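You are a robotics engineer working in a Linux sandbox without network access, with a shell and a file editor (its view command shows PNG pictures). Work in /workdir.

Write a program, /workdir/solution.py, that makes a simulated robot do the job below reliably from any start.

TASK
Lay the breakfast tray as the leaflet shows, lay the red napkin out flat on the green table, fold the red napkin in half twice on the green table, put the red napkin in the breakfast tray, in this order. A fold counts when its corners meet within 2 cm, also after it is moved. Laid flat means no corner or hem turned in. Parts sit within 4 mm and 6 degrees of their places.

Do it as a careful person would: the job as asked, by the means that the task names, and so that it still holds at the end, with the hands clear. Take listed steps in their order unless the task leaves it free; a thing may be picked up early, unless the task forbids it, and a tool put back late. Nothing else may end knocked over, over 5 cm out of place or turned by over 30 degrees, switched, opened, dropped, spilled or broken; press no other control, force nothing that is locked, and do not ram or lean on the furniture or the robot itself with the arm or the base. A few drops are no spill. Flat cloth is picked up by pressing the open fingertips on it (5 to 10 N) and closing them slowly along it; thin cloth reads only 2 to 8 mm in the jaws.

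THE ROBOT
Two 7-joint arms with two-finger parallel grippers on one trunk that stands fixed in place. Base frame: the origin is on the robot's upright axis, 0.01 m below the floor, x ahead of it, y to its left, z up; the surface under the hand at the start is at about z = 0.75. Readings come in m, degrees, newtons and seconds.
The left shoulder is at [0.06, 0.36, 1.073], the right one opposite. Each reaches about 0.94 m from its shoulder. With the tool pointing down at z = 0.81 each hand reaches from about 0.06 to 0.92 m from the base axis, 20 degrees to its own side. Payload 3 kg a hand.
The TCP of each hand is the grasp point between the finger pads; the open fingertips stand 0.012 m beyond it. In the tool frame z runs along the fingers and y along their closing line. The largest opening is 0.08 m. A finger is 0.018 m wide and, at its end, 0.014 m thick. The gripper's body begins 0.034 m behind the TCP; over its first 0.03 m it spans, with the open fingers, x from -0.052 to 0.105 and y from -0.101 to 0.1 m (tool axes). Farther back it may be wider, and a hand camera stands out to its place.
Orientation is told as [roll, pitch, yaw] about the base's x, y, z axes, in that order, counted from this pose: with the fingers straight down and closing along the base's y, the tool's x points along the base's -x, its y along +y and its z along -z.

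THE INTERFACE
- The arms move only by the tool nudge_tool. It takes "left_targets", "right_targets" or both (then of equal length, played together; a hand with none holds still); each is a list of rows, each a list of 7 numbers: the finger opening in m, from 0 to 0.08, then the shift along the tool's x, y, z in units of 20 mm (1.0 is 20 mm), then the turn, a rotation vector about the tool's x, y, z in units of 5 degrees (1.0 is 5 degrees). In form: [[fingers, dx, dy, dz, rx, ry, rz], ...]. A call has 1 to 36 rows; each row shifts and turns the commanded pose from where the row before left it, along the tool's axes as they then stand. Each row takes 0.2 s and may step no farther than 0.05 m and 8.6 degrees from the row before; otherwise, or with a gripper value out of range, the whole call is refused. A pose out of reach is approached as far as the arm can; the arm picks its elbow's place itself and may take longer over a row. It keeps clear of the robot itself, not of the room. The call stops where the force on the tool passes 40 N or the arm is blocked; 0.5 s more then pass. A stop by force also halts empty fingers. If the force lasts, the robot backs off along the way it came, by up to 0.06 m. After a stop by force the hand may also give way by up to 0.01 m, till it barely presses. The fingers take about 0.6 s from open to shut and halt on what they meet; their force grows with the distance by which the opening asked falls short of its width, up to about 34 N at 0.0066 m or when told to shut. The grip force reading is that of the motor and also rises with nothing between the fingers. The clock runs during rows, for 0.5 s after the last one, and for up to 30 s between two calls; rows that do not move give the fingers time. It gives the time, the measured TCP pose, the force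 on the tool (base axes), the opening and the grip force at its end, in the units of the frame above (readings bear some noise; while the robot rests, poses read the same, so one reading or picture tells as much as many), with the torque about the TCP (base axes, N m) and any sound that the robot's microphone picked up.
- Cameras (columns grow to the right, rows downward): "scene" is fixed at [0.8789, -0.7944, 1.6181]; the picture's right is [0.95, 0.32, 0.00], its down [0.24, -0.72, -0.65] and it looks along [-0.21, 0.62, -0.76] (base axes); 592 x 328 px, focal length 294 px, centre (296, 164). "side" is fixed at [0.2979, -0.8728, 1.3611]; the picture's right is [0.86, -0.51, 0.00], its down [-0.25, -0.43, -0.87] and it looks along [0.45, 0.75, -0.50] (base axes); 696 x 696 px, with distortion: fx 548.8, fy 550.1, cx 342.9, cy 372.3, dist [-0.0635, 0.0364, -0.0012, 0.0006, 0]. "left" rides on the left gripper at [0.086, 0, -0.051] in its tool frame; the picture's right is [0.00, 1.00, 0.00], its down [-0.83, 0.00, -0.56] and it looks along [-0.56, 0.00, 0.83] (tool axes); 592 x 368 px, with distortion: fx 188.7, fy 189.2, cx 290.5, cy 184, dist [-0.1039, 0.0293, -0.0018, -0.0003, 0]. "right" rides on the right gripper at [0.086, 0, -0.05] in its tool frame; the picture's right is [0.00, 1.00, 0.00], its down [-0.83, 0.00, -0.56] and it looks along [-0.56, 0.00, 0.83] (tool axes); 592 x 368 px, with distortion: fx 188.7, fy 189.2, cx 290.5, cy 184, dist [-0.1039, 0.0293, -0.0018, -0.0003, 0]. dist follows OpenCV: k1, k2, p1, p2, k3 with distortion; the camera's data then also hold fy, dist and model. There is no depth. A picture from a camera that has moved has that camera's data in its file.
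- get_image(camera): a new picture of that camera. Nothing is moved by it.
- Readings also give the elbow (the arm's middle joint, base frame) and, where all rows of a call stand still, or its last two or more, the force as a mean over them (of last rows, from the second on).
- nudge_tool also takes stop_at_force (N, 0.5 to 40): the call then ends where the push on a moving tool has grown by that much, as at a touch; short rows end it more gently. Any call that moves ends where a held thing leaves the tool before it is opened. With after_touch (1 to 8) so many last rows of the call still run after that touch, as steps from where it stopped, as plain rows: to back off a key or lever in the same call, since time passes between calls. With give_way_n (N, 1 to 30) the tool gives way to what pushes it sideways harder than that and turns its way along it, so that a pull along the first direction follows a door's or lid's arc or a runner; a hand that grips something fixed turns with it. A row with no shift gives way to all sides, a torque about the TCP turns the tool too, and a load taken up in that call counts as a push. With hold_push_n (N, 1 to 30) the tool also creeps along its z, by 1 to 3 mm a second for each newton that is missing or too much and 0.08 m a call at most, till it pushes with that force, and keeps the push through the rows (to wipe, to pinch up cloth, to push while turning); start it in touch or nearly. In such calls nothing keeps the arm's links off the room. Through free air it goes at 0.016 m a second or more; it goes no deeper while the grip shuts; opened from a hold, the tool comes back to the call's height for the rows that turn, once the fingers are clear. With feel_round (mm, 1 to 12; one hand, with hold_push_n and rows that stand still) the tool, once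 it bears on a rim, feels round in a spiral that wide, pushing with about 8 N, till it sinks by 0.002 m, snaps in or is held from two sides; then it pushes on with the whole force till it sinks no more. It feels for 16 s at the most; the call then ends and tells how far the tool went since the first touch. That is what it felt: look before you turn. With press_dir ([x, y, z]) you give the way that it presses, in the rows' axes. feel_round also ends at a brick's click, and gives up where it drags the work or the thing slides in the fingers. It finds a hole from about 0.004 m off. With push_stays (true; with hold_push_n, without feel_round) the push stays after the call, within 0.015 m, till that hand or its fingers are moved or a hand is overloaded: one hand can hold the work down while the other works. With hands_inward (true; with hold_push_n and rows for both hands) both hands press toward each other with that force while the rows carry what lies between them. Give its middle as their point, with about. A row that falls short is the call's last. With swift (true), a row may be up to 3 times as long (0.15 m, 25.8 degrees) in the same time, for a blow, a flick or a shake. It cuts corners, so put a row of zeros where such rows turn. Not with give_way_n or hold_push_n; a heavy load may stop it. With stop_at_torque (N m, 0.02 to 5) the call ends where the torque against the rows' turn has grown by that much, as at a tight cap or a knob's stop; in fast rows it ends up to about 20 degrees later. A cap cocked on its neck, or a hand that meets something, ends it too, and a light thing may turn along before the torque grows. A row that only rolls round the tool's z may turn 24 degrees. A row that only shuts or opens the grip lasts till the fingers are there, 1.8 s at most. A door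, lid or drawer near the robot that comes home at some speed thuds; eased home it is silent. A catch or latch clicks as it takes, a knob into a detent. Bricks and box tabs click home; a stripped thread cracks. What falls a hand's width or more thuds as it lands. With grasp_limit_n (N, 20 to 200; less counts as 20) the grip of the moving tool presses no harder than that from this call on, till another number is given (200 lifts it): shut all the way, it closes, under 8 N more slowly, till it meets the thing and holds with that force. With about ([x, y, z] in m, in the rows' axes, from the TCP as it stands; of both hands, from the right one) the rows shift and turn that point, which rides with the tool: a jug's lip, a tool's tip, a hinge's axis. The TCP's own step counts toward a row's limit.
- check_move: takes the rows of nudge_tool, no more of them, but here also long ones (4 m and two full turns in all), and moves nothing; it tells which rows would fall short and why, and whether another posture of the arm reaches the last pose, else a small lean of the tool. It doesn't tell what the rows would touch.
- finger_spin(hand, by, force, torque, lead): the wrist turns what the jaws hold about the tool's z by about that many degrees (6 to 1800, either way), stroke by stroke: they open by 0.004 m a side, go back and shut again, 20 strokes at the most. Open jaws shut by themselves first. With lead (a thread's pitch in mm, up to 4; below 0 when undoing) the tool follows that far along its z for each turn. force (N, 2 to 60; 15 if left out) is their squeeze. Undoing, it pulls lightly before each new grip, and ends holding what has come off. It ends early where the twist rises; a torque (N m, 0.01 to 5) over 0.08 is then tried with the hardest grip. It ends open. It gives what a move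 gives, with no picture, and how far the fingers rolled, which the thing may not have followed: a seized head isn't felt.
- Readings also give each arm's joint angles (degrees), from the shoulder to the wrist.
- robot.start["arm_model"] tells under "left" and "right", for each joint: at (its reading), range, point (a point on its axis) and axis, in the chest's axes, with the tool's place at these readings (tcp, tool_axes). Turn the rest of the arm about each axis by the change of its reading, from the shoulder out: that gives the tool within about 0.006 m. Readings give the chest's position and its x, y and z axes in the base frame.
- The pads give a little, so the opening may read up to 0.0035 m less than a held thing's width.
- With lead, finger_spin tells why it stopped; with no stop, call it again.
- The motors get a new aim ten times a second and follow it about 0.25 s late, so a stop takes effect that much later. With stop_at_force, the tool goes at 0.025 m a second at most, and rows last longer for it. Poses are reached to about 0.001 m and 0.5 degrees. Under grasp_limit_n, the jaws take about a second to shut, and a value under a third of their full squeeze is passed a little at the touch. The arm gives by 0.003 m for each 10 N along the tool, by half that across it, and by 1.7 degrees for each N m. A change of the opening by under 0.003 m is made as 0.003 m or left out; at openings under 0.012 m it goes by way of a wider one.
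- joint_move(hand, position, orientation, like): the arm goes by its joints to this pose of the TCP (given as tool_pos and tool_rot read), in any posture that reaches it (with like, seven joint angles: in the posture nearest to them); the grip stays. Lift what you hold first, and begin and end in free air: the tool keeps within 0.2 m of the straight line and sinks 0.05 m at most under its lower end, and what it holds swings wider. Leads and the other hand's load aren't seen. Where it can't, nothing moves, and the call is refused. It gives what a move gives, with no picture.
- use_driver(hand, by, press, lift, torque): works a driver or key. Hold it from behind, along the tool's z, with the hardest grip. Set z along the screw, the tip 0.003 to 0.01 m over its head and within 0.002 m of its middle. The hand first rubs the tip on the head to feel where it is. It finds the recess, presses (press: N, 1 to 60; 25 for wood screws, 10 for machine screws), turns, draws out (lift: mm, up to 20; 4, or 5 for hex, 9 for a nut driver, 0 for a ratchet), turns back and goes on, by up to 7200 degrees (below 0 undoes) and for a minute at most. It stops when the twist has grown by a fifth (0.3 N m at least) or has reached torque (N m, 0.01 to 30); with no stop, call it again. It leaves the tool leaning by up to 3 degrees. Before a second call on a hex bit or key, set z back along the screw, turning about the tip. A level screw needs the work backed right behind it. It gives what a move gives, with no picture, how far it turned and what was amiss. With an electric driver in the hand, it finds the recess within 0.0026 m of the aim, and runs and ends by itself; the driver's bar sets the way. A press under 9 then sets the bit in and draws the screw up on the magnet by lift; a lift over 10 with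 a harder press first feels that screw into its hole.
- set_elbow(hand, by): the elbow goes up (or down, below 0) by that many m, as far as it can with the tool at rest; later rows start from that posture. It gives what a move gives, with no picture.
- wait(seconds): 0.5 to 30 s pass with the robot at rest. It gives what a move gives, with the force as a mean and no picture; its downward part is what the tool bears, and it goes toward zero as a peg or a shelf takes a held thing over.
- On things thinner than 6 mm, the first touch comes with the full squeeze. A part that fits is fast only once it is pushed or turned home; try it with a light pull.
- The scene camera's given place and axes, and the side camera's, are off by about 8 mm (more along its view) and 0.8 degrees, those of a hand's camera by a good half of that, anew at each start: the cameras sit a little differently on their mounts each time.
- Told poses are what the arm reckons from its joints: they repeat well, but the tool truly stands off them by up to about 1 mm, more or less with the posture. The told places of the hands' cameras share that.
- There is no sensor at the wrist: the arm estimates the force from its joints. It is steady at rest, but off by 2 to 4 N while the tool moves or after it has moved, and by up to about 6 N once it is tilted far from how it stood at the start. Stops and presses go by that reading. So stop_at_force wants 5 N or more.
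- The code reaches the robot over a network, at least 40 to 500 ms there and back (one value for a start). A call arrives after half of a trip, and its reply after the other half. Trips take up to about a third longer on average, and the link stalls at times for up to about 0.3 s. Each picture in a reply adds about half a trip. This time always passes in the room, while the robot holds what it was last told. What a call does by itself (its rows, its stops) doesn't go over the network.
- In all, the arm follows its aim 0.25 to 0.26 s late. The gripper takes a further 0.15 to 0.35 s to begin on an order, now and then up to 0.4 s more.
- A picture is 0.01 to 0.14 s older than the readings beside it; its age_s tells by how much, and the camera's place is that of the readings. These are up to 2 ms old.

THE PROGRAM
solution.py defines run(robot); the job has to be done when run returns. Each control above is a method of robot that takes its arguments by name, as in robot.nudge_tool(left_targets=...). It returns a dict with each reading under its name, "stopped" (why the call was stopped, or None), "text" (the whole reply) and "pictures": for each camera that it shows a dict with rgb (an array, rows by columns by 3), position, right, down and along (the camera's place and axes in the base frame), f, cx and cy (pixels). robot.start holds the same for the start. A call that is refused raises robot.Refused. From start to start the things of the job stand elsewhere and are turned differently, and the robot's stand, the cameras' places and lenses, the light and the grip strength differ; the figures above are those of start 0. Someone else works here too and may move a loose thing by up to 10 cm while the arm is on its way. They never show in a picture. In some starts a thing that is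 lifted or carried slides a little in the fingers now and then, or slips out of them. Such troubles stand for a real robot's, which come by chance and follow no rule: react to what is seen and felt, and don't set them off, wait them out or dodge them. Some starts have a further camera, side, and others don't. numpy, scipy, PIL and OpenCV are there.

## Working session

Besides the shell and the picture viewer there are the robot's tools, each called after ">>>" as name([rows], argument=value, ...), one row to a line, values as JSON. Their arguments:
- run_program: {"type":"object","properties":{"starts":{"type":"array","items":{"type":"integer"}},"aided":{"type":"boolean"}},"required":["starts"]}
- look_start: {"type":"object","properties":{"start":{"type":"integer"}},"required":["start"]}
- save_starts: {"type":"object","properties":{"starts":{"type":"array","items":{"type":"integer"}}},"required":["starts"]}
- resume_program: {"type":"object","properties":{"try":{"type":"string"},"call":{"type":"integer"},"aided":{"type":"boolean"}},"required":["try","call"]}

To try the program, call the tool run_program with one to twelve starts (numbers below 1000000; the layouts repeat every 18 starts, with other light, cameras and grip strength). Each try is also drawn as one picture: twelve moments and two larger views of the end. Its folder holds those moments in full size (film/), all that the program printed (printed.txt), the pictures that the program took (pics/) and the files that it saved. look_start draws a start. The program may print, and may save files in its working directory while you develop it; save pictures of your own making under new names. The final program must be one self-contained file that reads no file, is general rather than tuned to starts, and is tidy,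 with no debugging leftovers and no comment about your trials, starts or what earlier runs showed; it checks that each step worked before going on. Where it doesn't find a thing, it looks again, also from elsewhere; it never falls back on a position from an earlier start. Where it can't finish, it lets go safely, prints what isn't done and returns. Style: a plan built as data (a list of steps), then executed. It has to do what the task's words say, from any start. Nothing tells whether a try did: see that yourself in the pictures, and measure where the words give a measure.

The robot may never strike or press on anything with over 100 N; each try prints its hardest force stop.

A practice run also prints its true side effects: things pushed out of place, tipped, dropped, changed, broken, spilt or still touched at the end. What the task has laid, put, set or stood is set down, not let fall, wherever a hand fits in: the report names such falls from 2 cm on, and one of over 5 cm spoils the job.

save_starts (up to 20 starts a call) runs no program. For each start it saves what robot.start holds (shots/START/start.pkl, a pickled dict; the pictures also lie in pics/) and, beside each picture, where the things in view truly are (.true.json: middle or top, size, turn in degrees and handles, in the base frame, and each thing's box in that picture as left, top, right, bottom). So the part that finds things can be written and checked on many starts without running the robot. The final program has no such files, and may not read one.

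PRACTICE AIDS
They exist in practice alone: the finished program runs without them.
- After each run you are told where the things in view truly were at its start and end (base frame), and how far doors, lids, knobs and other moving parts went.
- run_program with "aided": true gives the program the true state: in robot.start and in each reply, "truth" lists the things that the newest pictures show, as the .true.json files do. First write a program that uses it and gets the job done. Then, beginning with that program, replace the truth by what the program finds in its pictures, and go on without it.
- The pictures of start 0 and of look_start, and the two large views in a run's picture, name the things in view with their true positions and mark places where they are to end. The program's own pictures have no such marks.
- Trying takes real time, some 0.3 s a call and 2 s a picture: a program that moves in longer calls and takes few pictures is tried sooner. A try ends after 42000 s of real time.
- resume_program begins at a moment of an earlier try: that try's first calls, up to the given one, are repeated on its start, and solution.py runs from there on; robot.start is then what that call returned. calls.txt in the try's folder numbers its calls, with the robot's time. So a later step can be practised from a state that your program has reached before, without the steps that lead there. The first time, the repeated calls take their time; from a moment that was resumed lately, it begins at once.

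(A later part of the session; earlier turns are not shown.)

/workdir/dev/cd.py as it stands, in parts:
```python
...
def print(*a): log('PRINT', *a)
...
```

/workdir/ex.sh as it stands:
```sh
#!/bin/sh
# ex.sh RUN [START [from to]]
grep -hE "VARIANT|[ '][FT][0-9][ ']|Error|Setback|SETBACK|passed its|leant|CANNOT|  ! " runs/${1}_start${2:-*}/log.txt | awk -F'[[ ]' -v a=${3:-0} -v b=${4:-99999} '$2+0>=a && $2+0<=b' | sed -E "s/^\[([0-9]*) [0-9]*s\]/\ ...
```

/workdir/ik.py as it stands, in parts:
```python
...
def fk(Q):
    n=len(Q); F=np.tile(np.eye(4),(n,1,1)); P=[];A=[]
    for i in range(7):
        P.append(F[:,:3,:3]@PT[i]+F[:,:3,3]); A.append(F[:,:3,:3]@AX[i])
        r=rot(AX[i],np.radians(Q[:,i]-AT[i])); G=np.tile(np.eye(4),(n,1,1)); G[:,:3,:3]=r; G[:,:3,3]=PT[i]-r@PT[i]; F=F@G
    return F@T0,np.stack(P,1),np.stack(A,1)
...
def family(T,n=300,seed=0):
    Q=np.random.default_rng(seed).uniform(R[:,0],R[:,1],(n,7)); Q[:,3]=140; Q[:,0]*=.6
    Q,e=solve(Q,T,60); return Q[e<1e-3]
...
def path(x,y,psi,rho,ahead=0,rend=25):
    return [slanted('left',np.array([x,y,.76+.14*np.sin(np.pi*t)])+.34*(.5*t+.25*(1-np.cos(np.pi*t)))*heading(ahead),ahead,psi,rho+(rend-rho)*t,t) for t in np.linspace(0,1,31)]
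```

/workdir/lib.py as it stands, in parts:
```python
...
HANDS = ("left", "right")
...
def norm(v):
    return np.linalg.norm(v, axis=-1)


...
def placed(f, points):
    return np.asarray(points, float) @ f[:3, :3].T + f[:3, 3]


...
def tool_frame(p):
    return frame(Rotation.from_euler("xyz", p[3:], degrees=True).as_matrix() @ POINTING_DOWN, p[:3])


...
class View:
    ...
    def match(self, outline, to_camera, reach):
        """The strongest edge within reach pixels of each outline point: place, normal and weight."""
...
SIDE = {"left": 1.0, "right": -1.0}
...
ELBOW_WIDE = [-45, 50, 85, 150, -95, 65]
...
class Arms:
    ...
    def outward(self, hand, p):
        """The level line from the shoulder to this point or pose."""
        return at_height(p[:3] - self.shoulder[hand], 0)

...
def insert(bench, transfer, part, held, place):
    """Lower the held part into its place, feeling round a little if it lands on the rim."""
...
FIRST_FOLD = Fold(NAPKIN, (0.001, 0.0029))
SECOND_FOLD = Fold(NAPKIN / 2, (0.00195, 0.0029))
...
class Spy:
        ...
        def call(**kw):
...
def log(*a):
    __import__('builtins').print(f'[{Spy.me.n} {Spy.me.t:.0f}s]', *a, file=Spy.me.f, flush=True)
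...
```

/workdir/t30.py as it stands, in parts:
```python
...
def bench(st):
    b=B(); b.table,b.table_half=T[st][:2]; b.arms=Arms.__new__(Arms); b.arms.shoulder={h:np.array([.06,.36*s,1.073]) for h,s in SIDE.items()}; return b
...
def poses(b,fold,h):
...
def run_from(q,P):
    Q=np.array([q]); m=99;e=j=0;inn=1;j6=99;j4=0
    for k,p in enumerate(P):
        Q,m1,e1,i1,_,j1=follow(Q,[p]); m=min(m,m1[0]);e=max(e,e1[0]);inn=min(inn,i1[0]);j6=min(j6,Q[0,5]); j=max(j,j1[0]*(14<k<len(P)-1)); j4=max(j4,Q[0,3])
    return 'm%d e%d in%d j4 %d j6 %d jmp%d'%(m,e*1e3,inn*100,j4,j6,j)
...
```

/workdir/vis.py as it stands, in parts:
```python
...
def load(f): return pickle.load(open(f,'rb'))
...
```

```bash
cd /workdir && grep -h "  ! " runs/142_start*/log.txt | sed -E 's/^\[[0-9]* [0-9]*s\]//; s/[0-9.]+/N/g' | cut -c1-200 | sort | uniq -c | sort -rn | head -30; W=260 ./ex.sh 142 102 880 1230 | head -50
```

```text
     30    ! set_elbow ['left hand out of reach, approached as far as the arm can: row N']
     30    ! nudge_tool ["right hand out of reach, approached as far as the arm can: row N (row N: the arm would meet the robot's body; short by N m and N degrees)"]
     25    ! nudge_tool ['stopped in row N (left hand): the arm was blocked (arm near the other arm); the commanded pose is now the measured one']
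     25    ! nudge_tool ['left hand out of reach, approached as far as the arm can: row N (row N: the arm would meet the other arm; short by N m and N degrees)', 'right hand out of reach, approached as far as
     20    ! set_elbow ['right hand out of reach, approached as far as the arm can: row N']
     14    ! swing refused right [-N, N, N, N, -N, N]
      6    ! nudge_tool ['the left forearm leant on something, up to N N']
      6    ! nudge_tool ["stopped in row N (right hand): the arm was blocked (arm near the robot's body); the commanded pose is now the measured one"]
      4    ! nudge_tool ['stopped in row N (right hand): the held thing left the tool; the commanded pose is now the measured one']
      3    ! nudge_tool ['the right wrist leant on something, up to N N', 'stopped in row N (right hand): the arm was blocked (hand on the other arm); the commanded pose is now the measured one']
      3    ! nudge_tool ['stopped in row N (left hand): the held thing left the tool; the commanded pose is now the measured one']
      2    ! nudge_tool ['the right forearm leant on something, up to N N']
      1    ! nudge_tool ['the right forearm leant on something, up to N N', 'stopped in row N (right hand): the arm was blocked (forearm on the other arm); the commanded pose is now the measured one']
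      1    ! nudge_tool ['the left wrist leant on something, up to N N', 'stopped in row N (right hand): the arm was blocked; the commanded pose is now the measured one']
      1    ! nudge_tool ['the left wrist leant on something, up to N N', 'stopped in row N (left hand): the arm was blocked (hand on the other arm); the commanded pose is now the measured one']
      1    ! nudge_tool ['the left forearm leant on something, up to N N', 'stopped in row N (right hand): the arm was blocked; the commanded pose is now the measured one']
      1    ! nudge_tool ['right hand out of reach, approached as far as the arm can: row N (row N: the arm is stretched; short by N m and N degrees)']
      1    ! nudge_tool ['left hand out of reach, approached as far as the arm can: row N (row N: the arm would meet the other arm; short by N m and N degrees)']
      1    ! nudge_tool ['left hand out of reach, approached as far as the arm can: row N (row N: the arm would meet the other arm; short by N m and N degrees)', 'the left wrist leant on something, up to N N'
      1    ! nudge_tool ['left hand out of reach, approached as far as the arm can: row N (row N: joint N at its end (N is at the shoulder); short by N m and N degrees)']
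907 T0 True 30 [[410 187 1] [414 -180 1] [43 -182 6] [43 188 1]] [367 520 367 371 522 370])
917 T0 True 0 [[349 182 1] [351 -184 1] [-13 -187 -8] [-5 180 -15]] [367 517 355 365 511 367])
920 T1 [[[-21 162] [-21 -166]] [[351 181] [348 -187]]] [[349 182 1] [351 -184 1] [-13 -187 -8] [-5 180 -15]] [367 517 355 365 511 367] [0.261 0.007 0.739])
920 T1 lean [23 19])
930 T2 4 r37 [[349 182 1] [351 -184 1] [-11 -186 14] [-7 175 10]] [79.8 80.0] 
935 T2 7 r26 [[348 183 1] [351 -184 1] [2 -182 34] [3 177 22]] [12.0 1.9] ([[15 -4 -4] [19 0 7]] [[-64 -21 125 165 -47 20 26] [-72 -20 126 163 -70 16 36]])
935 SETBACK in fold_napkin the fingers did not catch the hem neatly
950 T0 True 0 [[401 184 1] [405 -177 1] [34 -185 7] [33 188 1]] [361 521 368 371 521 373])
960 T0 True 0 [[350 183 1] [352 -183 1] [-15 -185 -8] [-4 183 -17]] [367 519 355 367 511 368])
963 T1 [[[-19 166] [-20 -166]] [[353 182] [347 -185]]] [[350 183 1] [352 -183 1] [-15 -185 -8] [-4 183 -17]] [367 519 355 367 511 368] [0.261 0.007 0.739])
963 T1 lean [23 19])
967   ! nudge_tool ["stopped in row 5 (right hand): the arm was blocked (arm near the robots body); the commanded pose is now the measured one"]
967 SETBACK in fold_napkin stopped in row 5 (right hand): the arm was blocked (arm near the robots body); the commanded pose is now the measured one
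986 T0 True 0 [[400 184 1] [405 -176 1] [33 -184 7] [32 188 1]] [360 521 368 372 521 373])
996 T0 True 0 [[349 184 1] [353 -183 1] [-14 -186 -8] [-4 182 -17]] [367 519 354 367 511 368])
999 T1 [[[-19 166] [-20 -167]] [[352 183] [348 -185]]] [[349 184 1] [353 -183 1] [-14 -186 -8] [-4 182 -17]] [367 519 354 367 511 368] [0.261 0.007 0.739])
999 T1 lean [23 20])
1003   ! nudge_tool ["stopped in row 5 (right hand): the arm was blocked (arm near the robots body); the commanded pose is now the measured one"]
1003 SETBACK in fold_napkin stopped in row 5 (right hand): the arm was blocked (arm near the robots body); the commanded pose is now the measured one
1022 T0 True 0 [[397 185 1] [403 -174 1] [33 -185 6] [29 186 1]] [360 520 369 370 520 372])
1032 T0 True 0 [[349 184 1] [352 -181 1] [-15 -185 -8] [-4 183 -17]] [366 519 354 367 510 368])
1035 T1 [[[-19 165] [-20 -166]] [[352 183] [347 -183]]] [[349 184 1] [352 -181 1] [-15 -185 -8] [-4 183 -17]] [366 519 354 367 510 368] [0.261 0.007 0.739])
1035 T1 lean [23 19])
1039   ! nudge_tool ["stopped in row 5 (right hand): the arm was blocked (arm near the robots body); the commanded pose is now the measured one"]
1039 SETBACK in fold_napkin stopped in row 5 (right hand): the arm was blocked (arm near the robots body); the commanded pose is now the measured one
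1058 T0 True 0 [[399 184 1] [404 -174 1] [32 -183 7] [33 189 1]] [359 520 366 372 519 373])
1068 T0 True 0 [[348 186 1] [353 -180 1] [-14 -184 -8] [-4 184 -17]] [366 518 353 367 510 368])
1071 T1 [[[-17 166] [-19 -168]] [[352 185] [348 -182]]] [[348 186 1] [353 -180 1] [-14 -184 -8] [-4 184 -17]] [366 518 353 367 510 368] [0.261 0.007 0.739])
1071 T1 lean [23 20])
1075   ! nudge_tool ["stopped in row 5 (right hand): the arm was blocked (arm near the robots body); the commanded pose is now the measured one"]
1075 SETBACK in fold_napkin stopped in row 5 (right hand): the arm was blocked (arm near the robots body); the commanded pose is now the measured one
1094 T0 True 0 [[400 186 1] [404 -173 1] [33 -183 7] [32 188 1]] [360 521 367 371 519 372])
1104 T0 True 0 [[348 185 1] [353 -181 1] [-14 -185 -8] [-4 183 -17]] [366 518 353 367 510 368])
1107 T1 [[[-19 166] [-19 -167]] [[351 184] [349 -183]]] [[348 185 1] [353 -181 1] [-14 -185 -8] [-4 183 -17]] [366 518 353 367 510 368] [0.261 0.007 0.739])
1107 T1 lean [23 19])
1111   ! nudge_tool ["stopped in row 4 (right hand): the arm was blocked (arm near the robots body); the commanded pose is now the measured one"]
1111 SETBACK in fold_napkin stopped in row 4 (right hand): the arm was blocked (arm near the robots body); the commanded pose is now the measured one
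1130 T0 True 0 [[399 186 1] [404 -173 1] [33 -184 7] [31 188 1]] [360 521 367 371 520 373])
1140 T0 True 0 [[349 185 1] [351 -181 1] [-14 -185 -8] [-4 183 -17]] [367 519 354 365 509 368])
1143 T1 [[[-18 168] [-20 -169]] [[353 184] [347 -184]]] [[349 185 1] [351 -181 1] [-14 -185 -8] [-4 183 -17]] [367 519 354 365 509 368] [0.261 0.007 0.739])
1143 T1 lean [24 20])
1147   ! nudge_tool ["stopped in row 5 (right hand): the arm was blocked (arm near the robots body); the commanded pose is now the measured one"]
1147 SETBACK in fold_napkin stopped in row 5 (right hand): the arm was blocked (arm near the robots body); the commanded pose is now the measured one
1166 T0 True 0 [[400 185 1] [405 -176 1] [34 -185 7] [32 187 1]] [361 521 368 371 520 372])
1176 T0 True 0 [[349 184 1] [352 -182 1] [-15 -185 -8] [-4 182 -17]] [367 519 354 367 510 367])
1179 T1 [[[-18 166] [-20 -168]] [[352 183] [348 -185]]] [[349 184 1] [352 -182 1] [-15 -185 -8] [-4 182 -17]] [367 519 354 367 510 367] [0.261 0.007 0.739])
1179 T1 lean [23 20])
1189 T2 4 r37 [[349 184 1] [352 -182 1] [-13 -184 16] [-13 177 9]] [79.8 80.0] 
1194 T2 7 r26 [[349 184 1] [352 -182 1] [2 -180 35] [-2 179 28]] [13.2 1.9] ([[16 -6 4] [15 0 9]] [[-66 -20 126 165 -49 21 27] [-71 -20 126 163 -68 16 34]])
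1194 SETBACK in fold_napkin the fingers did not catch the hem neatly
```

```bash
cd /workdir && cat ik.py; cat t30.py | head -60; cat dev/e22.py
```

```text
import pickle,numpy as np
from lib import *
M=pickle.load(open('arm_model.pkl','rb'))['left']
AT=np.array(M['at']); R=np.array(M['range']); PT=np.array(M['point'])+[0,0,1.073]; AX=unit(np.array(M['axis']))
T0=frame(np.array(M['tool_axes']).T,np.array(M['tcp'])+[0,0,1.073])
def rot(ax,a):
    K=np.array([[0,-ax[2],ax[1]],[ax[2],0,-ax[0]],[-ax[1],ax[0],0]]); a=a[:,None,None]
    return np.eye(3)+np.sin(a)*K+(1-np.cos(a))*K@K
def fk(Q):
    n=len(Q); F=np.tile(np.eye(4),(n,1,1)); P=[];A=[]
    for i in range(7):
        P.append(F[:,:3,:3]@PT[i]+F[:,:3,3]); A.append(F[:,:3,:3]@AX[i])
        r=rot(AX[i],np.radians(Q[:,i]-AT[i])); G=np.tile(np.eye(4),(n,1,1)); G[:,:3,:3]=r; G[:,:3,3]=PT[i]-r@PT[i]; F=F@G
    return F@T0,np.stack(P,1),np.stack(A,1)
def solve(Q,T,it=30,lam=.02):
    Q=Q.copy()
    for _ in range(it):
        F,P,A=fk(Q); e=np.c_[T[:3,3]-F[:,:3,3],.3*Rotation.from_matrix(T[:3,:3]@F[:,:3,:3].transpose(0,2,1)).as_rotvec()]
        J=np.concatenate([np.cross(A,F[:,None,:3,3]-P),.3*A],2).transpose(0,2,1)
        for k in range(2):
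            d=(J.transpose(0,2,1)@np.linalg.solve(J@J.transpose(0,2,1)+lam**2*np.eye(6),e[...,None]))[...,0]
            stuck=((Q<=R[:,0]+.01)&(d<0))|((Q>=R[:,1]-.01)&(d>0)); J=J*~stuck[:,None,:]
        d*=np.minimum(1,.4/(abs(d).max(1,keepdims=True)+1e-9)); Q=np.clip(Q+np.degrees(d),R[:,0],R[:,1])
    return Q,norm(e)
def margin(Q): return np.minimum(Q-R[:,0],R[:,1]-Q).min(1)
def family(T,n=300,seed=0):
    Q=np.random.default_rng(seed).uniform(R[:,0],R[:,1],(n,7)); Q[:,3]=140; Q[:,0]*=.6
    Q,e=solve(Q,T,60); return Q[e<1e-3]
def follow(Q,poses):
    m=margin(Q); err=np.zeros(len(Q)); inner=np.ones(len(Q)); low=np.ones(len(Q))*9; jump=np.zeros(len(Q))
    for p in poses:
        Q2,e=solve(Q,tool_frame(p),6); jump=np.maximum(jump,abs(Q2-Q).max(1)); Q=Q2; m=np.minimum(m,margin(Q)); err=np.maximum(err,e); _,P,_=fk(Q)
        inner=np.minimum(inner,P[:,2:6,1].min(1)); low=np.minimum(low,P[:,2:6,2].min(1))
    return Q,m,err,inner,low,jump
def slanted(hand, point, ahead, psi, rho, t=0.0, mid=None):
    s, c = SIDE[hand], np.cos(np.pi * t)
    inward = rho * np.sin(np.radians(psi)); inward += (1 - c * c) * ((mid if mid is not None else inward) - inward)
    tilt = rho * np.cos(np.radians(psi)) * c * heading(ahead) + inward * heading(ahead - 90 * s)
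    return tipped(pose(point, ahead - s * (90 + psi * c)), tilt, norm(tilt))
def path(x,y,psi,rho,ahead=0,rend=25):
    return [slanted('left',np.array([x,y,.76+.14*np.sin(np.pi*t)])+.34*(.5*t+.25*(1-np.cos(np.pi*t)))*heading(ahead),ahead,psi,rho+(rend-rho)*t,t) for t in np.linspace(0,1,31)]
"""offline kinematics of the edge fold for all known tables"""
import sys; sys.path.insert(0,'/workdir')
from ik import *
import lib
T=pickle.load(open('/workdir/tables.pkl','rb'))
class B: pass
def bench(st):
    b=B(); b.table,b.table_half=T[st][:2]; b.arms=Arms.__new__(Arms); b.arms.shoulder={h:np.array([.06,.36*s,1.073]) for h,s in SIDE.items()}; return b
def place(b,fold):
    r=(.075,.16) if fold.width>.3 else (-.015,.25)
    return min((b.table@level_frame([-b.table_half[0],a,0]) for a in np.arange(*r,.005)),key=lambda e:abs(placed(e,[.1,0,0])[1]))
def poses(b,fold,h):
    E=place(b,fold); s=SIDE[h]; S=SCOOP
    f=plan_flips(b.arms,E,placed(E,[[-.021,k*(fold.width/2-.02),0] for k in (1,-1)]),placed(E,[[.35,k*fold.width/2,0] for k in (1,-1)]))[h]
    look=f.fingers_at([.06,.02*s,.13],15,OPEN)
    P=list(np.linspace(look,f.scooping(*S[0,:4]),12))
    for a,c in zip(S,S[1:]): P+=[f.scooping(*m) for m in np.linspace(a[:4],c[:4],int(c[4])+1)[1:]]
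    step=abs(np.diff(np.array(P[11:])[:,3:],axis=0)).sum(1).max()
    P+=[f.carrying(t) for t in np.linspace(0,1,30)]+[f.parting()]
    return np.array(P)*[1,s,1,s,1,s],f,min(b.arms.ease(h,p) for p in P[15:]),step
def run_from(q,P):
    Q=np.array([q]); m=99;e=j=0;inn=1;j6=99;j4=0
    for k,p in enumerate(P):
        Q,m1,e1,i1,_,j1=follow(Q,[p]); m=min(m,m1[0]);e=max(e,e1[0]);inn=min(inn,i1[0]);j6=min(j6,Q[0,5]); j=max(j,j1[0]*(14<k<len(P)-1)); j4=max(j4,Q[0,3])
    return 'm%d e%d in%d j4 %d j6 %d jmp%d'%(m,e*1e3,inn*100,j4,j6,j)
if __name__=='__main__':
  for st in (28,70,55,41,46,7,64,69,3,20,65,36,13):
    b=bench(st)
    for fold in FIRST_FOLD,SECOND_FOLD:
      out=[]
      for h in HANDS:
        P,f,ease,step=poses(b,fold,h); F=family(tool_frame(P[0]),200); q=F[norm(F[:,:6]-ELBOW_WIDE).argmin()]
        out.append('%s lean%d ease%d j2=%d '%(h[0],f.lean,ease*1e3,q[1])+run_from(q,P))
      print(st,int(fold.width*1e3),' | '.join(out))
import re
def swing(self, hand, p, joints):
    try:
        self.state = self.robot.joint_move(hand=hand, position=p[:3].tolist(), orientation=p[3:].tolist(), like=joints + list(self.state[hand + "_joint angles"][len(joints):]))
        self.aim[hand] = self.measured(hand)
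    except self.robot.Refused as e: log('T1 refused', hand, str(e)[:200])
Arms.swing = swing
def _try(b):
    a = b.arms; T = pickle.load(open('/workdir/tables.pkl', 'rb'))
    for st in (46, 70, 28):
      for fold in FIRST_FOLD, SECOND_FOLD:
        table, half = T[st][:2]
        r = (.075, .16) if fold.width > .3 else (-.015, .25)
        E = min((table @ level_frame([-half[0], x, 0]) for x in np.arange(*r, .005)), key=lambda e: abs(placed(e, [.1, 0, 0])[1]))
        flips = plan_flips(a, E, placed(E, [[-.021, k * (fold.width / 2 - .02), 0] for k in (1, -1)]), placed(E, [[.35, k * fold.width / 2, 0] for k in (1, -1)]))
        why = a.follow({hand: [flip.fingers_at([0.18, 0.02 * flip.side, 0.13], 15, OPEN)] for hand, flip in flips.items()}, .24)
        for hand in HANDS: a.swing(hand, a.aim[hand], [-55, 65, 90, 150, -90, 90])
        log('T1 far', st, joints(b))
        why = a.follow({hand: [flip.fingers_at([0.06, 0.02 * flip.side, 0.13], 15, OPEN)] for hand, flip in flips.items()}, .24)
        log('T1 entry', why, joints(b))
        for hand in HANDS: a.swing(hand, a.aim[hand], [-55, 65, 90, 150, -90, 90])
        why = a.follow({hand: [raised(flip.scooping(*SCOOP[0, :4]), .01)] for hand, flip in flips.items()}, .12)
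        log('T1 down', why, joints(b))
        for hand, flip in flips.items():
            path = [flip.scooping(*m[:4]) for m in SCOOP] + [flip.carrying(t) for t in (.15, .35, .6, 1)]
            if not a.can_follow({hand: path}): log('T1   ', LAST[0][:150], [round(p[3]) for p in path[:6]])
        a.follow({hand: [flip.fingers_at([0.18, 0.02 * flip.side, 0.13], 15, OPEN)] for hand, flip in flips.items()}, .24)
    raise TimeUp
LAST = ['']
def can_follow(self, paths):
    targets = {}
    for hand, poses in self.steps(paths, 0.24).items():
        some = np.unique(np.linspace(0, len(poses) - 1, MAX_ROWS).round().astype(int))
        targets[hand + "_targets"] = self.rows(hand, poses[some])
    LAST[0] = self.robot.check_move(**targets)["text"].replace('\n', ' ')
    return "would fall short" not in LAST[0]
Arms.can_follow = can_follow
PLAN[1:] = [Step('try', _try, (), 1), Step('end', spread_napkin, (), 1)]
```

```bash
cd /workdir && cat > g3.py <<'E'
"""g3.py RUN: joints at swing, after descent, end of scoop, end of carry"""
import re,glob,sys,pickle,numpy as np
for d in sorted(glob.glob(f'runs/{sys.argv[1]}_start*')):
    J=dict(pickle.load(open(d+'/data.pkl','rb'))['joints']); st=d.split('start')[1]; k=0
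    for l in open(d+'/log.txt'):
        m=re.match(r"\[(\d+) .*T1 lean', (\[.*\])",l)
        if not m: continue
        k+=1
        if k>int((sys.argv[2:] or [2])[0]): continue
        n=int(m[1]); leans=eval(m[2])
        for h,lean in zip(('left','right'),leans):
            p=J[n+4][h+'_tool_pos']
            print(st,n,h[0],'L%d'%lean,'r%d'%(1e3*np.hypot(p[0]-.06,abs(p[1])-.36)),' | '.join(' '.join('%d'%q for q in J[n+i][h+'_joint angles'][:6])+' e%d'%(100*abs(J[n+i][h+'_elbow'][1])) for i in (3,4,13,19) if n+i in J))
E
python g3.py 142 2
```

```text
100 336 l L19 r258 -65 46 105 162 -74 74 e52 | -67 -8 136 167 -70 35 e24 | -69 -15 131 166 -65 21 e21 | -71 12 131 166 -61 47 e35
100 336 r L20 r253 -65 46 106 163 -72 75 e52 | -60 -9 132 167 -62 35 e23 | -65 -15 130 167 -56 22 e21 | -67 13 129 165 -56 51 e35
100 395 l L21 r257 -68 -8 137 168 -69 36 e23 | -78 -17 138 165 -61 19 e19 | -73 12 133 165 -58 48 e35
100 395 r L21 r253 -68 -9 139 167 -62 36 e23 | -77 -15 141 166 -59 23 e20 | -74 11 136 165 -55 48 e34
101 880 l L27 r245 -69 43 103 161 -72 79 e52 | -62 -15 127 167 -54 33 e21 | -72 -19 130 166 -44 23 e19 | -118 -45 140 120 8 37 e14
101 880 r L15 r319 -57 46 95 153 -80 68 e50 | -19 34 70 161 -103 67 e35 | -21 39 65 158 -102 61 e37 | -18 63 55 101 -73 67 e39
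101 944 l L0 r355 -56 51 94 155 -85 61 e51 | -14 45 72 157 -107 72 e34 | -20 49 68 155 -108 64 e37 | -35 68 63 112 -77 58 e47
101 944 r L2 r347 -56 48 92 153 -85 56 e50 | -24 43 72 162 -118 66 e38 | -27 48 67 158 -116 59 e40 | -19 71 60 97 -73 62 e39
102 920 l L23 r270 -65 44 102 158 -73 76 e51 | -57 -14 122 165 -58 32 e22 | -64 -20 124 165 -47 19 e19 | -63 14 118 161 -59 55 e36
102 920 r L19 r289 -63 45 99 156 -77 72 e51 | -67 -12 126 164 -79 29 e22 | -72 -20 126 163 -69 16 e19 | -72 12 123 162 -66 46 e36
102 963 l L23 r297 -65 43 102 158 -72 76 e51 | -68 12 113 165 -67 48 e36 | -53 57 70 143 -82 53 e53
102 963 r L19 r325 -63 45 99 156 -77 72 e51 | -70 9 113 164 -74 40 e35 | -43 48 65 140 -75 45 e48
103 1598 l L22 r304 -84 43 98 154 -82 69 e55 | -94 -11 124 164 -101 28 e25 | -100 -19 125 160 -93 15 e22 | -135 -52 142 103 13 40 e19
103 1598 r L0 r438 -47 53 84 136 -84 58 e49 | -31 50 70 150 -121 63 e42 | -31 54 67 145 -114 57 e43 | -11 79 62 73 -70 67 e35
106 658 l L12 r353 -17 40 71 157 -103 70 e35 | -13 46 62 154 -108 70 e34 | -58 57 113 126 -50 87 e53
106 658 r L30 r238 -86 -10 141 169 -69 39 e23 | -103 -20 145 165 -50 21 e20 | -102 59 128 144 -41 84 e61
106 701 l L12 r353 -18 42 71 157 -105 72 e36 | -14 48 63 154 -110 71 e35
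106 701 r L30 r237 -84 -10 139 170 -69 39 e23 | -102 -20 144 165 -49 20 e20
90 584 l L10 r363 -78 48 89 145 -84 59 e57 | -68 46 73 163 -129 62 e55 | -65 48 69 157 -120 57 e56 | -32 72 59 84 -74 70 e47
90 584 r L0 r458 -47 51 81 133 -81 56 e49 | -32 48 68 147 -120 60 e43 | -32 52 65 142 -112 54 e44 | -11 80 61 66 -68 68 e35
90 1048 l L10 r365 -78 49 89 145 -84 59 e57 | -68 47 73 163 -130 62 e55 | -65 49 69 157 -120 57 e56 | -33 71 59 86 -74 69 e47
90 1048 r L0 r460 -46 49 80 132 -80 55 e48 | -30 47 67 146 -119 59 e42 | -30 50 64 141 -111 52 e43 | -10 79 59 65 -66 67 e34
91 707 l L30 r232 -80 42 103 161 -74 79 e54 | -82 -14 134 168 -64 36 e22 | -86 -19 133 167 -56 25 e19 | -130 -46 142 118 0 38 e18
91 707 r L3 r393 -48 52 85 143 -86 59 e49 | -30 50 69 156 -124 66 e42 | -30 54 66 151 -118 59 e43 | -11 77 61 82 -73 67 e35
91 771 l L2 r374 -56 50 91 150 -83 62 e51 | -18 46 70 154 -106 72 e36 | -22 50 66 151 -106 65 e39 | -41 43 91 156 -89 65 e44
91 771 r L-1 r395 -50 54 85 144 -87 56 e50 | -33 53 69 157 -130 63 e44 | -33 56 65 152 -122 57 e45 | -49 49 88 157 -104 55 e48
93 434 l L0 r415 -36 52 85 139 -83 62 e44 | -7 49 67 144 -107 71 e31 | -11 54 65 142 -105 64 e33 | -19 74 63 95 -75 63 e39
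93 434 r L30 r250 -13 -12 22 165 -63 30 e33 | -10 6 33 173 -113 48 e33 | -12 12 28 168 -110 44 e35 | -6 42 20 108 -58 53 e36
93 498 l L-9 r418 -42 59 86 143 -92 58 e48 | -15 56 70 149 -121 72 e36 | -19 60 67 146 -119 63 e38 | -26 80 67 97 -78 58 e43
93 498 r L10 r315 -68 49 95 155 -83 64 e54 | -70 -19 120 160 -107 17 e20 | -77 -29 122 153 -110 0 e15 | -124 -50 146 103 26 39 e14
95 553 l L11 r359 -64 49 87 146 -86 60 e54 | -52 48 70 163 -131 65 e51 | -50 50 66 157 -122 60 e51 | -19 73 59 84 -76 70 e39
95 553 r L16 r327 -62 52 94 151 -79 78 e53 | -26 47 72 156 -97 81 e39 | -30 51 69 154 -97 75 e42 | -33 69 62 101 -78 75 e46
95 614 l L2 r400 -51 53 84 141 -86 57 e51 | -37 51 69 156 -129 63 e45 | -36 55 66 151 -121 57 e46 | -14 77 62 81 -73 66 e36
95 614 r L-1 r406 -52 51 88 146 -84 60 e50 | -19 48 69 150 -109 71 e37 | -23 52 66 148 -108 63 e39 | -29 74 62 96 -75 61 e45
98 659 l L18 r319 -65 44 96 151 -79 69 e52 | -66 -18 115 162 -91 21 e20 | -77 -23 120 159 -80 9 e18 | -126 -50 147 101 12 42 e15
98 659 r L19 r310 -63 44 98 153 -74 74 e51 | -24 35 74 160 -91 72 e36 | -27 39 69 157 -91 67 e39 | -27 62 57 103 -74 73 e43
98 724 l L1 r375 -55 52 91 148 -84 59 e51 | -32 46 74 159 -119 66 e42 | -32 50 70 155 -114 59 e43 | -23 72 63 95 -73 64 e41
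98 724 r L0 r380 -56 51 93 150 -83 61 e51 | -23 45 74 156 -110 69 e38 | -26 48 69 153 -108 61 e40 | -26 72 63 97 -73 62 e43
```

```bash
cd /workdir && cat > t32.py <<'E'
"""t32.py RUN_startN hand call...: self-motion manifold at the logged poses"""
import sys; sys.path.insert(0,'/workdir')
from ik import *
J=dict(pickle.load(open(f'runs/{sys.argv[1]}/data.pkl','rb'))['joints']); h=sys.argv[2]; s=SIDE[h]
print(R.T.round().astype(int).tolist())
for n in map(int,sys.argv[3:]):
    p=np.r_[J[n][h+'_tool_pos'],J[n][h+'_tool_rot']]*[1,s,1,s,1,s]; print(n,p.round(3),np.round(J[n][h+'_joint angles']))
    F=family(tool_frame(p),600); _,P,_=fk(F); seen=set()
    for i in np.argsort(F[:,6]):
        key=(round(F[i,6]/12),round(F[i,0]/50),round(F[i,4]/60))
        if key in seen or F[i,5]<0 or F[i,2]<-20: continue
        seen.add(key); print('  ',F[i].round().astype(int).tolist(),(P[i,3]*100).round().astype(int).tolist(),(P[i,5]*100).round().astype(int).tolist())
E
python t32.py 142_start102 right 923 924
```

```text
[[-164, -99, -164, 6, -164, -33, -209], [164, 99, 164, 174, 164, 179, 119]]
923 [  0.367   0.168   0.89   15.9    18.3   -88.2  ] [-63.  45. 100. 156. -78.  72.   4.]
   [-32, -99, 94, 156, 81, 79, -98] [-16, 13, 102] [23, 10, 105]
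   [-33, -63, 92, 159, 61, 47, -88] [-13, 14, 121] [23, 11, 106]
   [-33, -48, 89, 161, 45, 36, -77] [-9, 16, 129] [23, 13, 106]
   [-31, -38, 85, 162, 29, 30, -67] [-6, 19, 133] [23, 14, 107]
   [-31, -36, 84, 163, 26, 29, -64] [-5, 20, 133] [23, 14, 107]
   [-28, -29, 77, 163, 10, 27, -53] [-2, 22, 136] [24, 16, 108]
   [-24, -24, 70, 164, -4, 26, -44] [0, 25, 137] [25, 17, 108]
   [-22, -21, 66, 163, -11, 27, -39] [1, 26, 138] [26, 17, 109]
   [-13, -16, 54, 163, -24, 29, -30] [4, 29, 139] [27, 18, 109]
   [-3, -13, 42, 162, -32, 31, -24] [5, 30, 139] [28, 18, 109]
   [20, -10, 18, 161, -40, 34, -18] [7, 33, 140] [28, 19, 110]
   [26, -9, 12, 161, -42, 34, -17] [8, 33, 140] [28, 19, 110]
   [-127, 9, 164, 160, -48, 37, -13] [9, 35, 140] [29, 19, 110]
   [-120, 10, 157, 160, -49, 38, -12] [10, 36, 140] [29, 19, 110]
   [-87, 16, 123, 159, -58, 45, -6] [13, 40, 139] [30, 19, 110]
   [-73, 25, 109, 158, -66, 54, -1] [17, 44, 137] [31, 19, 111]
   [-56, 99, 97, 156, -101, 121, 5] [30, 57, 103] [32, 19, 111]
   [-61, 58, 98, 156, -84, 84, 6] [26, 55, 125] [32, 19, 111]
   [-57, 88, 97, 156, -96, 111, 6] [30, 58, 109] [32, 19, 111]
924 [  0.265   0.156   0.792  36.6    15.6   -81.7  ] [-67. -13. 127. 165. -79.  30.  50.]
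   [-1, -85, 124, 164, 89, 50, -59] [-26, 29, 105] [8, 14, 92]
   [2, -90, 125, 164, 91, 55, -59] [-26, 30, 103] [8, 14, 92]
   [-17, -62, 125, 165, 74, 24, -54] [-21, 21, 118] [8, 15, 92]
   [-25, -51, 126, 168, 59, 13, -44] [-16, 18, 123] [9, 16, 93]
   [-27, -49, 126, 169, 53, 11, -40] [-15, 18, 124] [9, 16, 94]
   [-30, -45, 124, 171, 36, 7, -28] [-13, 17, 126] [10, 17, 95]
   [-31, -42, 120, 172, 20, 5, -17] [-11, 17, 128] [12, 18, 96]
   [-32, -40, 114, 173, -4, 5, 0] [-9, 17, 129] [14, 18, 97]
   [-33, -39, 111, 172, -17, 5, 9] [-8, 17, 130] [15, 18, 98]
   [-35, -37, 108, 171, -32, 6, 20] [-7, 17, 131] [16, 17, 99]
   [-45, 98, 69, 169, -134, 129, 30] [33, 52, 100] [17, 16, 100]
   [-43, 94, 71, 169, -129, 125, 33] [34, 52, 102] [18, 16, 100]
   [-43, -28, 108, 167, -62, 14, 41] [-1, 19, 134] [19, 15, 100]
   [-37, 76, 76, 167, -116, 110, 42] [36, 49, 113] [19, 15, 100]
   [-47, -24, 110, 166, -69, 19, 45] [1, 20, 135] [19, 15, 100]
   [-77, -11, 136, 165, -81, 32, 51] [9, 23, 137] [20, 14, 101]
   [-25, 37, 75, 165, -99, 73, 51] [28, 37, 131] [20, 14, 101]
   [77, 8, -19, 164, -83, 37, 52] [11, 25, 137] [20, 14, 101]
   [72, 8, -14, 164, -84, 38, 52] [12, 25, 137] [20, 14, 101]
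   [22, 10, 35, 164, -87, 45, 53] [15, 27, 137] [20, 14, 101]
```

```bash
cd /workdir && cat > t33.py <<'E'
"""t33.py: offline kinematics of the edge fold from two postures"""
from t30 import *
rows=[]
for st in (28,70,55,41,46,7,64,69,3,20,65,36,13):
    b=bench(st)
    for fold in FIRST_FOLD,SECOND_FOLD:
      for h in HANDS:
        P,f,ease,step=poses(b,fold,h); F=family(tool_frame(P[0]),200)
        r=norm(b.arms.outward(h,placed(f.site,[-.021,0,0])))
        rows.append((r,'%d %s r%d lean%d '%(st,h[0],r*1e3,f.lean)+' | '.join(run_from(F[norm(F[:,:6]-like).argmin()],P) for like in ([10,10,20,155,-60,40],[0,25,40,155,-70,50],ELBOW_WIDE))))
for r,t in sorted(rows): print(t)
E
timeout 550 python t33.py | cut -c1-170
```

```text
28 r r126 lean30 m0 e142 in8 j4 174 j6 -33 jmp13 | m0 e142 in8 j4 174 j6 -33 jmp13 | m0 e142 in9 j4 170 j6 -33 jmp12
70 r r209 lean30 m3 e0 in17 j4 170 j6 37 jmp8 | m3 e0 in17 j4 170 j6 38 jmp8 | m5 e0 in17 j4 168 j6 74 jmp5
65 l r228 lean27 m5 e0 in14 j4 168 j6 37 jmp8 | m4 e0 in14 j4 169 j6 37 jmp9 | m7 e0 in13 j4 166 j6 72 jmp5
46 l r236 lean20 m2 e0 in13 j4 171 j6 30 jmp10 | m2 e0 in13 j4 171 j6 29 jmp11 | m5 e0 in13 j4 168 j6 64 jmp6
28 r r238 lean15 m1 e0 in13 j4 172 j6 21 jmp11 | m0 e0 in13 j4 173 j6 23 jmp14 | m4 e0 in13 j4 169 j6 66 jmp5
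46 r r240 lean20 m3 e0 in12 j4 170 j6 32 jmp9 | m2 e0 in12 j4 171 j6 31 jmp10 | m7 e0 in11 j4 166 j6 66 jmp5
3 r r255 lean20 m5 e0 in13 j4 168 j6 31 jmp9 | m5 e0 in13 j4 168 j6 29 jmp10 | m7 e0 in14 j4 166 j6 66 jmp6
3 l r256 lean20 m5 e0 in12 j4 168 j6 33 jmp9 | m5 e0 in12 j4 168 j6 32 jmp9 | m8 e0 in12 j4 165 j6 67 jmp5
55 r r263 lean25 m4 e0 in15 j4 169 j6 27 jmp9 | m4 e0 in15 j4 169 j6 27 jmp9 | m1 e0 in16 j4 172 j6 69 jmp4
20 l r263 lean24 m9 e0 in10 j4 164 j6 38 jmp7 | m8 e0 in10 j4 165 j6 39 jmp8 | m12 e0 in10 j4 161 j6 74 jmp5
69 l r273 lean21 m7 e0 in13 j4 166 j6 30 jmp9 | m7 e0 in13 j4 166 j6 28 jmp9 | m7 e0 in14 j4 166 j6 66 jmp5
69 r r280 lean20 m9 e0 in10 j4 164 j6 34 jmp8 | m9 e0 in10 j4 164 j6 35 jmp8 | m12 e0 in10 j4 161 j6 70 jmp5
13 l r286 lean21 m8 e0 in23 j4 165 j6 26 jmp9 | m8 e0 in23 j4 165 j6 25 jmp9 | m4 e0 in25 j4 169 j6 68 jmp4
7 l r295 lean19 m11 e0 in12 j4 162 j6 32 jmp8 | m11 e0 in12 j4 162 j6 31 jmp8 | m12 e0 in13 j4 161 j6 67 jmp5
7 r r296 lean19 m11 e0 in14 j4 162 j6 30 jmp9 | m11 e0 in14 j4 162 j6 29 jmp9 | m10 e0 in15 j4 163 j6 65 jmp5
20 r r299 lean17 m10 e0 in10 j4 163 j6 25 jmp10 | m10 e0 in11 j4 163 j6 24 jmp9 | m7 e0 in11 j4 166 j6 64 jmp5
65 r r306 lean14 m13 e0 in10 j4 160 j6 26 jmp9 | m13 e0 in10 j4 160 j6 25 jmp9 | m11 e0 in11 j4 162 j6 61 jmp5
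46 l r313 lean1 m7 e0 in9 j4 166 j6 12 jmp18 | m6 e0 in10 j4 167 j6 13 jmp21 | m9 e0 in11 j4 164 j6 49 jmp5
41 r r319 lean15 m14 e0 in11 j4 159 j6 31 jmp8 | m14 e0 in11 j4 159 j6 31 jmp8 | m16 e0 in11 j4 157 j6 66 jmp4
46 r r322 lean0 m7 e0 in9 j4 166 j6 9 jmp20 | m6 e0 in9 j4 167 j6 12 jmp23 | m10 e0 in10 j4 163 j6 54 jmp5
3 r r327 lean1 m10 e0 in10 j4 163 j6 14 jmp16 | m9 e0 in10 j4 164 j6 12 jmp18 | m10 e0 in12 j4 163 j6 52 jmp5
3 l r336 lean0 m9 e0 in9 j4 164 j6 12 jmp17 | m9 e0 in9 j4 164 j6 13 jmp20 | m12 e0 in10 j4 161 j6 50 jmp5
65 r r336 lean2 m14 e0 in10 j4 159 j6 13 jmp14 | m13 e0 in11 j4 160 j6 12 jmp13 | m11 e0 in12 j4 162 j6 51 jmp5
55 r r338 lean3 m15 e0 in8 j4 158 j6 12 jmp15 | m14 e0 in8 j4 159 j6 11 jmp14 | m9 e0 in9 j4 164 j6 57 jmp4
55 l r339 lean11 m15 e0 in5 j4 158 j6 28 jmp8 | m15 e0 in5 j4 158 j6 31 jmp8 | m19 e0 in5 j4 154 j6 63 jmp4
69 l r341 lean1 m13 e0 in10 j4 160 j6 13 jmp15 | m13 e0 in11 j4 160 j6 12 jmp14 | m11 e0 in12 j4 162 j6 51 jmp5
20 r r342 lean3 m15 e0 in9 j4 158 j6 12 jmp15 | m14 e0 in9 j4 159 j6 12 jmp14 | m9 e0 in10 j4 164 j6 58 jmp4
70 l r342 lean10 m18 e0 in8 j4 155 j6 25 jmp9 | m18 e0 in8 j4 155 j6 25 jmp8 | m17 e0 in9 j4 156 j6 59 jmp4
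41 l r342 lean10 m16 e0 in13 j4 157 j6 15 jmp12 | m15 e0 in13 j4 158 j6 16 jmp11 | m10 e0 in14 j4 163 j6 59 jmp5
70 l r344 lean1 m16 e0 in10 j4 157 j6 13 jmp14 | m15 e0 in11 j4 158 j6 13 jmp12 | m13 e0 in12 j4 160 j6 51 jmp5
36 l r345 lean10 m17 e0 in26 j4 156 j6 13 jmp14 | m16 e0 in26 j4 157 j6 14 jmp13 | m10 e0 in28 j4 163 j6 58 jmp5
65 l r349 lean0 m12 e0 in8 j4 161 j6 14 jmp14 | m12 e0 in8 j4 161 j6 14 jmp12 | m15 e0 in9 j4 158 j6 51 jmp5
69 r r352 lean0 m12 e0 in8 j4 161 j6 14 jmp14 | m12 e0 in8 j4 161 j6 15 jmp15 | m14 e0 in9 j4 159 j6 56 jmp4
70 r r354 lean0 m14 e0 in8 j4 159 j6 15 jmp13 | m14 e0 in8 j4 159 j6 14 jmp12 | m16 e0 in9 j4 157 j6 50 jmp5
7 r r360 lean1 m17 e0 in10 j4 156 j6 14 jmp14 | m16 e0 in11 j4 157 j6 14 jmp12 | m14 e0 in12 j4 159 j6 52 jmp5
55 l r360 lean-1 m12 e0 in7 j4 161 j6 11 jmp14 | m11 e0 in7 j4 162 j6 15 jmp13 | m16 e0 in7 j4 157 j6 52 jmp4
20 l r364 lean-1 m13 e0 in7 j4 160 j6 13 jmp14 | m13 e0 in7 j4 160 j6 15 jmp14 | m16 e0 in8 j4 157 j6 52 jmp4
7 l r366 lean0 m16 e0 in9 j4 157 j6 15 jmp13 | m16 e0 in9 j4 157 j6 15 jmp12 | m15 e0 in11 j4 158 j6 53 jmp4
41 l r383 lean2 m22 e0 in7 j4 151 j6 11 jmp14 | m21 e0 in8 j4 152 j6 13 jmp12 | m16 e0 in9 j4 157 j6 52 jmp5
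13 l r392 lean1 m22 e0 in12 j4 151 j6 16 jmp11 | m22 e0 in12 j4 151 j6 16 jmp11 | m19 e0 in14 j4 154 j6 54 jmp4
28 l r396 lean0 m21 e0 in2 j4 152 j6 21 jmp9 | m21 e0 in2 j4 152 j6 21 jmp8 | m23 e0 in2 j4 150 j6 56 jmp4
41 r r398 lean0 m21 e0 in7 j4 152 j6 17 jmp11 | m21 e0 in7 j4 152 j6 19 jmp9 | m22 e0 in8 j4 151 j6 53 jmp4
28 l r398 lean-13 m16 e0 in5 j4 157 j6 1 jmp18 | m16 e0 in5 j4 157 j6 1 jmp18 | m18 e0 in7 j4 155 j6 36 jmp5
13 r r429 lean0 m28 e0 in8 j4 145 j6 15 jmp11 | m27 e0 in8 j4 146 j6 19 jmp9 | m15 e0 in9 j4 150 j6 56 jmp4
64 r r430 lean0 m28 e0 in19 j4 143 j6 6 jmp18 | m29 e0 in20 j4 144 j6 13 jmp12 | m15 e0 in22 j4 150 j6 51 jmp5
13 r r430 lean0 m28 e0 in8 j4 145 j6 15 jmp11 | m28 e0 in8 j4 145 j6 19 jmp9 | m15 e0 in9 j4 150 j6 56 jmp4
64 l r433 lean0 m22 e0 in19 j4 142 j6 1 jmp24 | m25 e0 in20 j4 143 j6 10 jmp14 | m13 e0 in21 j4 150 j6 53 jmp5
36 l r435 lean0 m30 e0 in11 j4 143 j6 12 jmp12 | m29 e0 in12 j4 144 j6 18 jmp10 | m15 e0 in15 j4 149 j6 56 jmp4
36 r r446 lean0 m32 e0 in10 j4 141 j6 12 jmp12 | m31 e0 in11 j4 142 j6 19 jmp9 | m14 e0 in12 j4 147 j6 56 jmp4
36 r r447 lean0 m32 e0 in10 j4 141 j6 12 jmp12 | m30 e0 in11 j4 142 j6 19 jmp9 | m14 e0 in12 j4 147 j6 56 jmp4
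64 l r478 lean0 m24 e0 in11 j4 135 j6 11 jmp13 | m22 e0 in11 j4 137 j6 19 jmp10 | m11 e0 in12 j4 141 j6 55 jmp5
64 r r482 lean0 m25 e0 in10 j4 135 j6 13 jmp11 | m22 e0 in11 j4 137 j6 23 jmp8 | m11 e0 in13 j4 140 j6 56 jmp4
```

```bash
cd /workdir && grep -n "leant\|other arm" runs/142_start*/log.txt | grep -v start100 | cut -c1-230; cat > g4.py <<'E'
"""g4.py RUN_startN a b: poses, joints, forces by call"""
import sys,pickle,numpy as np
J=dict(pickle.load(open(f'runs/{sys.argv[1]}/data.pkl','rb'))['joints'])
for n in range(int(sys.argv[2]),int(sys.argv[3])+1):
    if n in J: print(n,' | '.join(' '.join('%d'%round(q) for q in np.r_[np.array(J[n][h+'_tool_pos'])*1e3,J[n][h+'_tool_rot']])+' j '+' '.join('%d'%q for q in J[n][h+'_joint angles'])+' e%d'%(100*J[n][h+'_elbow'][1])+' F%d'%np.linalg.norm(J[n][h+'_force']) for h in ('left','right')))
E
```

```text
runs/142_start102/log.txt:87:[336 695s]   ! nudge_tool ['the right wrist leant on something, up to 41 N', 'stopped in row 17 (right hand): the arm was blocked (hand on the other arm); the commanded pose is now the measured one']
runs/142_start102/log.txt:88:[337 702s]   ! nudge_tool ['the left forearm leant on something, up to 6 N']
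runs/142_start102/log.txt:91:[340 706s]   ! nudge_tool ['stopped in row 1 (left hand): the arm was blocked (arm near the other arm); the commanded pose is now the measured one']
runs/142_start102/log.txt:92:[340 706s] SETBACK in hang_by_two_corners stopped in row 1 (left hand): the arm was blocked (arm near the other arm); the commanded pose is now the measured one
runs/142_start102/log.txt:93:[340 706s] PRINT lay the napkin out flat: stopped in row 1 (left hand): the arm was blocked (arm near the other arm); the commanded pose is now the measured one
runs/142_start102/log.txt:97:[365 760s]   ! nudge_tool ['the right wrist leant on something, up to 39 N', 'stopped in row 17 (right hand): the arm was blocked (hand on the other arm); the commanded pose is now the measured one']
runs/142_start102/log.txt:98:[366 767s]   ! nudge_tool ['the left forearm leant on something, up to 6 N']
runs/142_start102/log.txt:99:[367 769s]   ! nudge_tool ['the left forearm leant on something, up to 5 N']
runs/142_start102/log.txt:100:[368 771s]   ! nudge_tool ['the left forearm leant on something, up to 5 N']
runs/142_start102/log.txt:103:[369 772s]   ! nudge_tool ['the left forearm leant on something, up to 13 N', 'stopped in row 3 (right hand): the arm was blocked; the commanded pose is now the measured one']
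runs/142_start102/log.txt:106:[371 775s]   ! nudge_tool ['stopped in row 2 (left hand): the arm was blocked (arm near the other arm); the commanded pose is now the measured one']
runs/142_start103/log.txt:434:[1678 3519s]   ! nudge_tool ['the right wrist leant on something, up to 34 N', 'stopped in row 33 (right hand): the arm was blocked (hand on the other arm); the commanded pose is now the measured one'
runs/142_start103/log.txt:435:[1679 3520s]   ! nudge_tool ['stopped in row 2 (left hand): the arm was blocked (arm near the other arm); the commanded pose is now the measured one']
runs/142_start106/log.txt:69:[280 632s]   ! nudge_tool ['the right forearm leant on something, up to 42 N', 'stopped in row 17 (right hand): the arm was blocked (forearm on the other arm); the commanded pose is now the measured on
runs/142_start106/log.txt:70:[281 635s]   ! nudge_tool ['the left forearm leant on something, up to 6 N']
runs/142_start106/log.txt:71:[282 637s]   ! nudge_tool ['the left forearm leant on something, up to 8 N']
runs/142_start106/log.txt:72:[283 639s]   ! nudge_tool ['the right forearm leant on something, up to 5 N']
runs/142_start106/log.txt:200:[745 1761s] CANNOT left hand would fall short: row 9 (row 9: the arm would meet the other arm; short by 0.012 m and 0.0 degrees; another posture of the arm reaches the last pose)
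runs/142_start106/log.txt:201:[751 1775s]   ! nudge_tool ['the left wrist leant on something, up to 44 N', 'stopped in row 5 (left hand): the arm was blocked (hand on the other arm); the commanded pose is now the measured one']
runs/142_start106/log.txt:202:[752 1776s]   ! nudge_tool ['left hand out of reach, approached as far as the arm can: row 1 (row 1: the arm would meet the other arm; short by 0.008 m and 0.0 degrees)', 'the left wrist leant on some
runs/142_start106/log.txt:206:[759 1786s] CANNOT left hand would fall short: row 12 (row 12: the arm would meet the other arm; short by 0.007 m and 3.0 degrees; another posture of the arm reaches the last pose)
runs/142_start106/log.txt:207:[761 1788s] CANNOT left hand would fall short: row 9 (row 9: the arm would meet the other arm; short by 0.012 m and 0.0 degrees; another posture of the arm reaches the last pose)
runs/142_start106/log.txt:208:[767 1802s]   ! nudge_tool ['the left wrist leant on something, up to 27 N', 'stopped in row 6 (right hand): the arm was blocked; the commanded pose is now the measured one']
runs/142_start106/log.txt:209:[768 1805s]   ! nudge_tool ['the right forearm leant on something, up to 11 N']
runs/142_start106/log.txt:213:[774 1812s] CANNOT left hand would fall short: row 9 (row 9: the arm would meet the other arm; short by 0.012 m and 0.0 degrees; another posture of the arm reaches the last pose)
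runs/142_start106/log.txt:214:[776 1814s] CANNOT left hand would fall short: row 8 (row 8: the arm would meet the other arm; short by 0.012 m and 0.0 degrees; another posture of the arm reaches the last pose)
runs/142_start106/log.txt:215:[779 1822s]   ! nudge_tool ['left hand out of reach, approached as far as the arm can: row 11 (row 11: the arm would meet the other arm; short by 0.021 m and 0.0 degrees)']
runs/142_start93/log.txt:57:[236 408s] CANNOT left hand would fall short: row 34, 35 (row 34: the arm would meet the other arm; short by 0.063 m and 0.0 degrees; another posture of the arm reaches the last pose)
runs/142_start93/log.txt:58:[238 409s] CANNOT left hand would fall short: row 32, 33, 34, 35 (row 32: the arm would meet the other arm; short by 0.013 m and 0.0 degrees; another posture of the arm reaches the last pose)
runs/142_start93/log.txt:59:[240 411s] CANNOT left hand would fall short: row 6 (row 6: the arm would meet the other arm; short by 0.033 m and 0.0 degrees; another posture of the arm reaches the last pose)
runs/142_start93/log.txt:128:[488 927s] CANNOT left hand would fall short: row 7 (row 7: the arm would meet the other arm; short by 0.018 m and 0.0 degrees; another posture of the arm reaches the last pose)
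runs/142_start98/log.txt:53:[217 378s] CANNOT left hand would fall short: row 5 (row 5: the arm would meet the other arm; short by 0.019 m and 0.0 degrees; another posture of the arm reaches the last pose)
runs/142_start98/log.txt:54:[219 379s] CANNOT left hand would fall short: row 5 (row 5: the arm would meet the other arm; short by 0.023 m and 0.0 degrees; another posture of the arm reaches the last pose)
```

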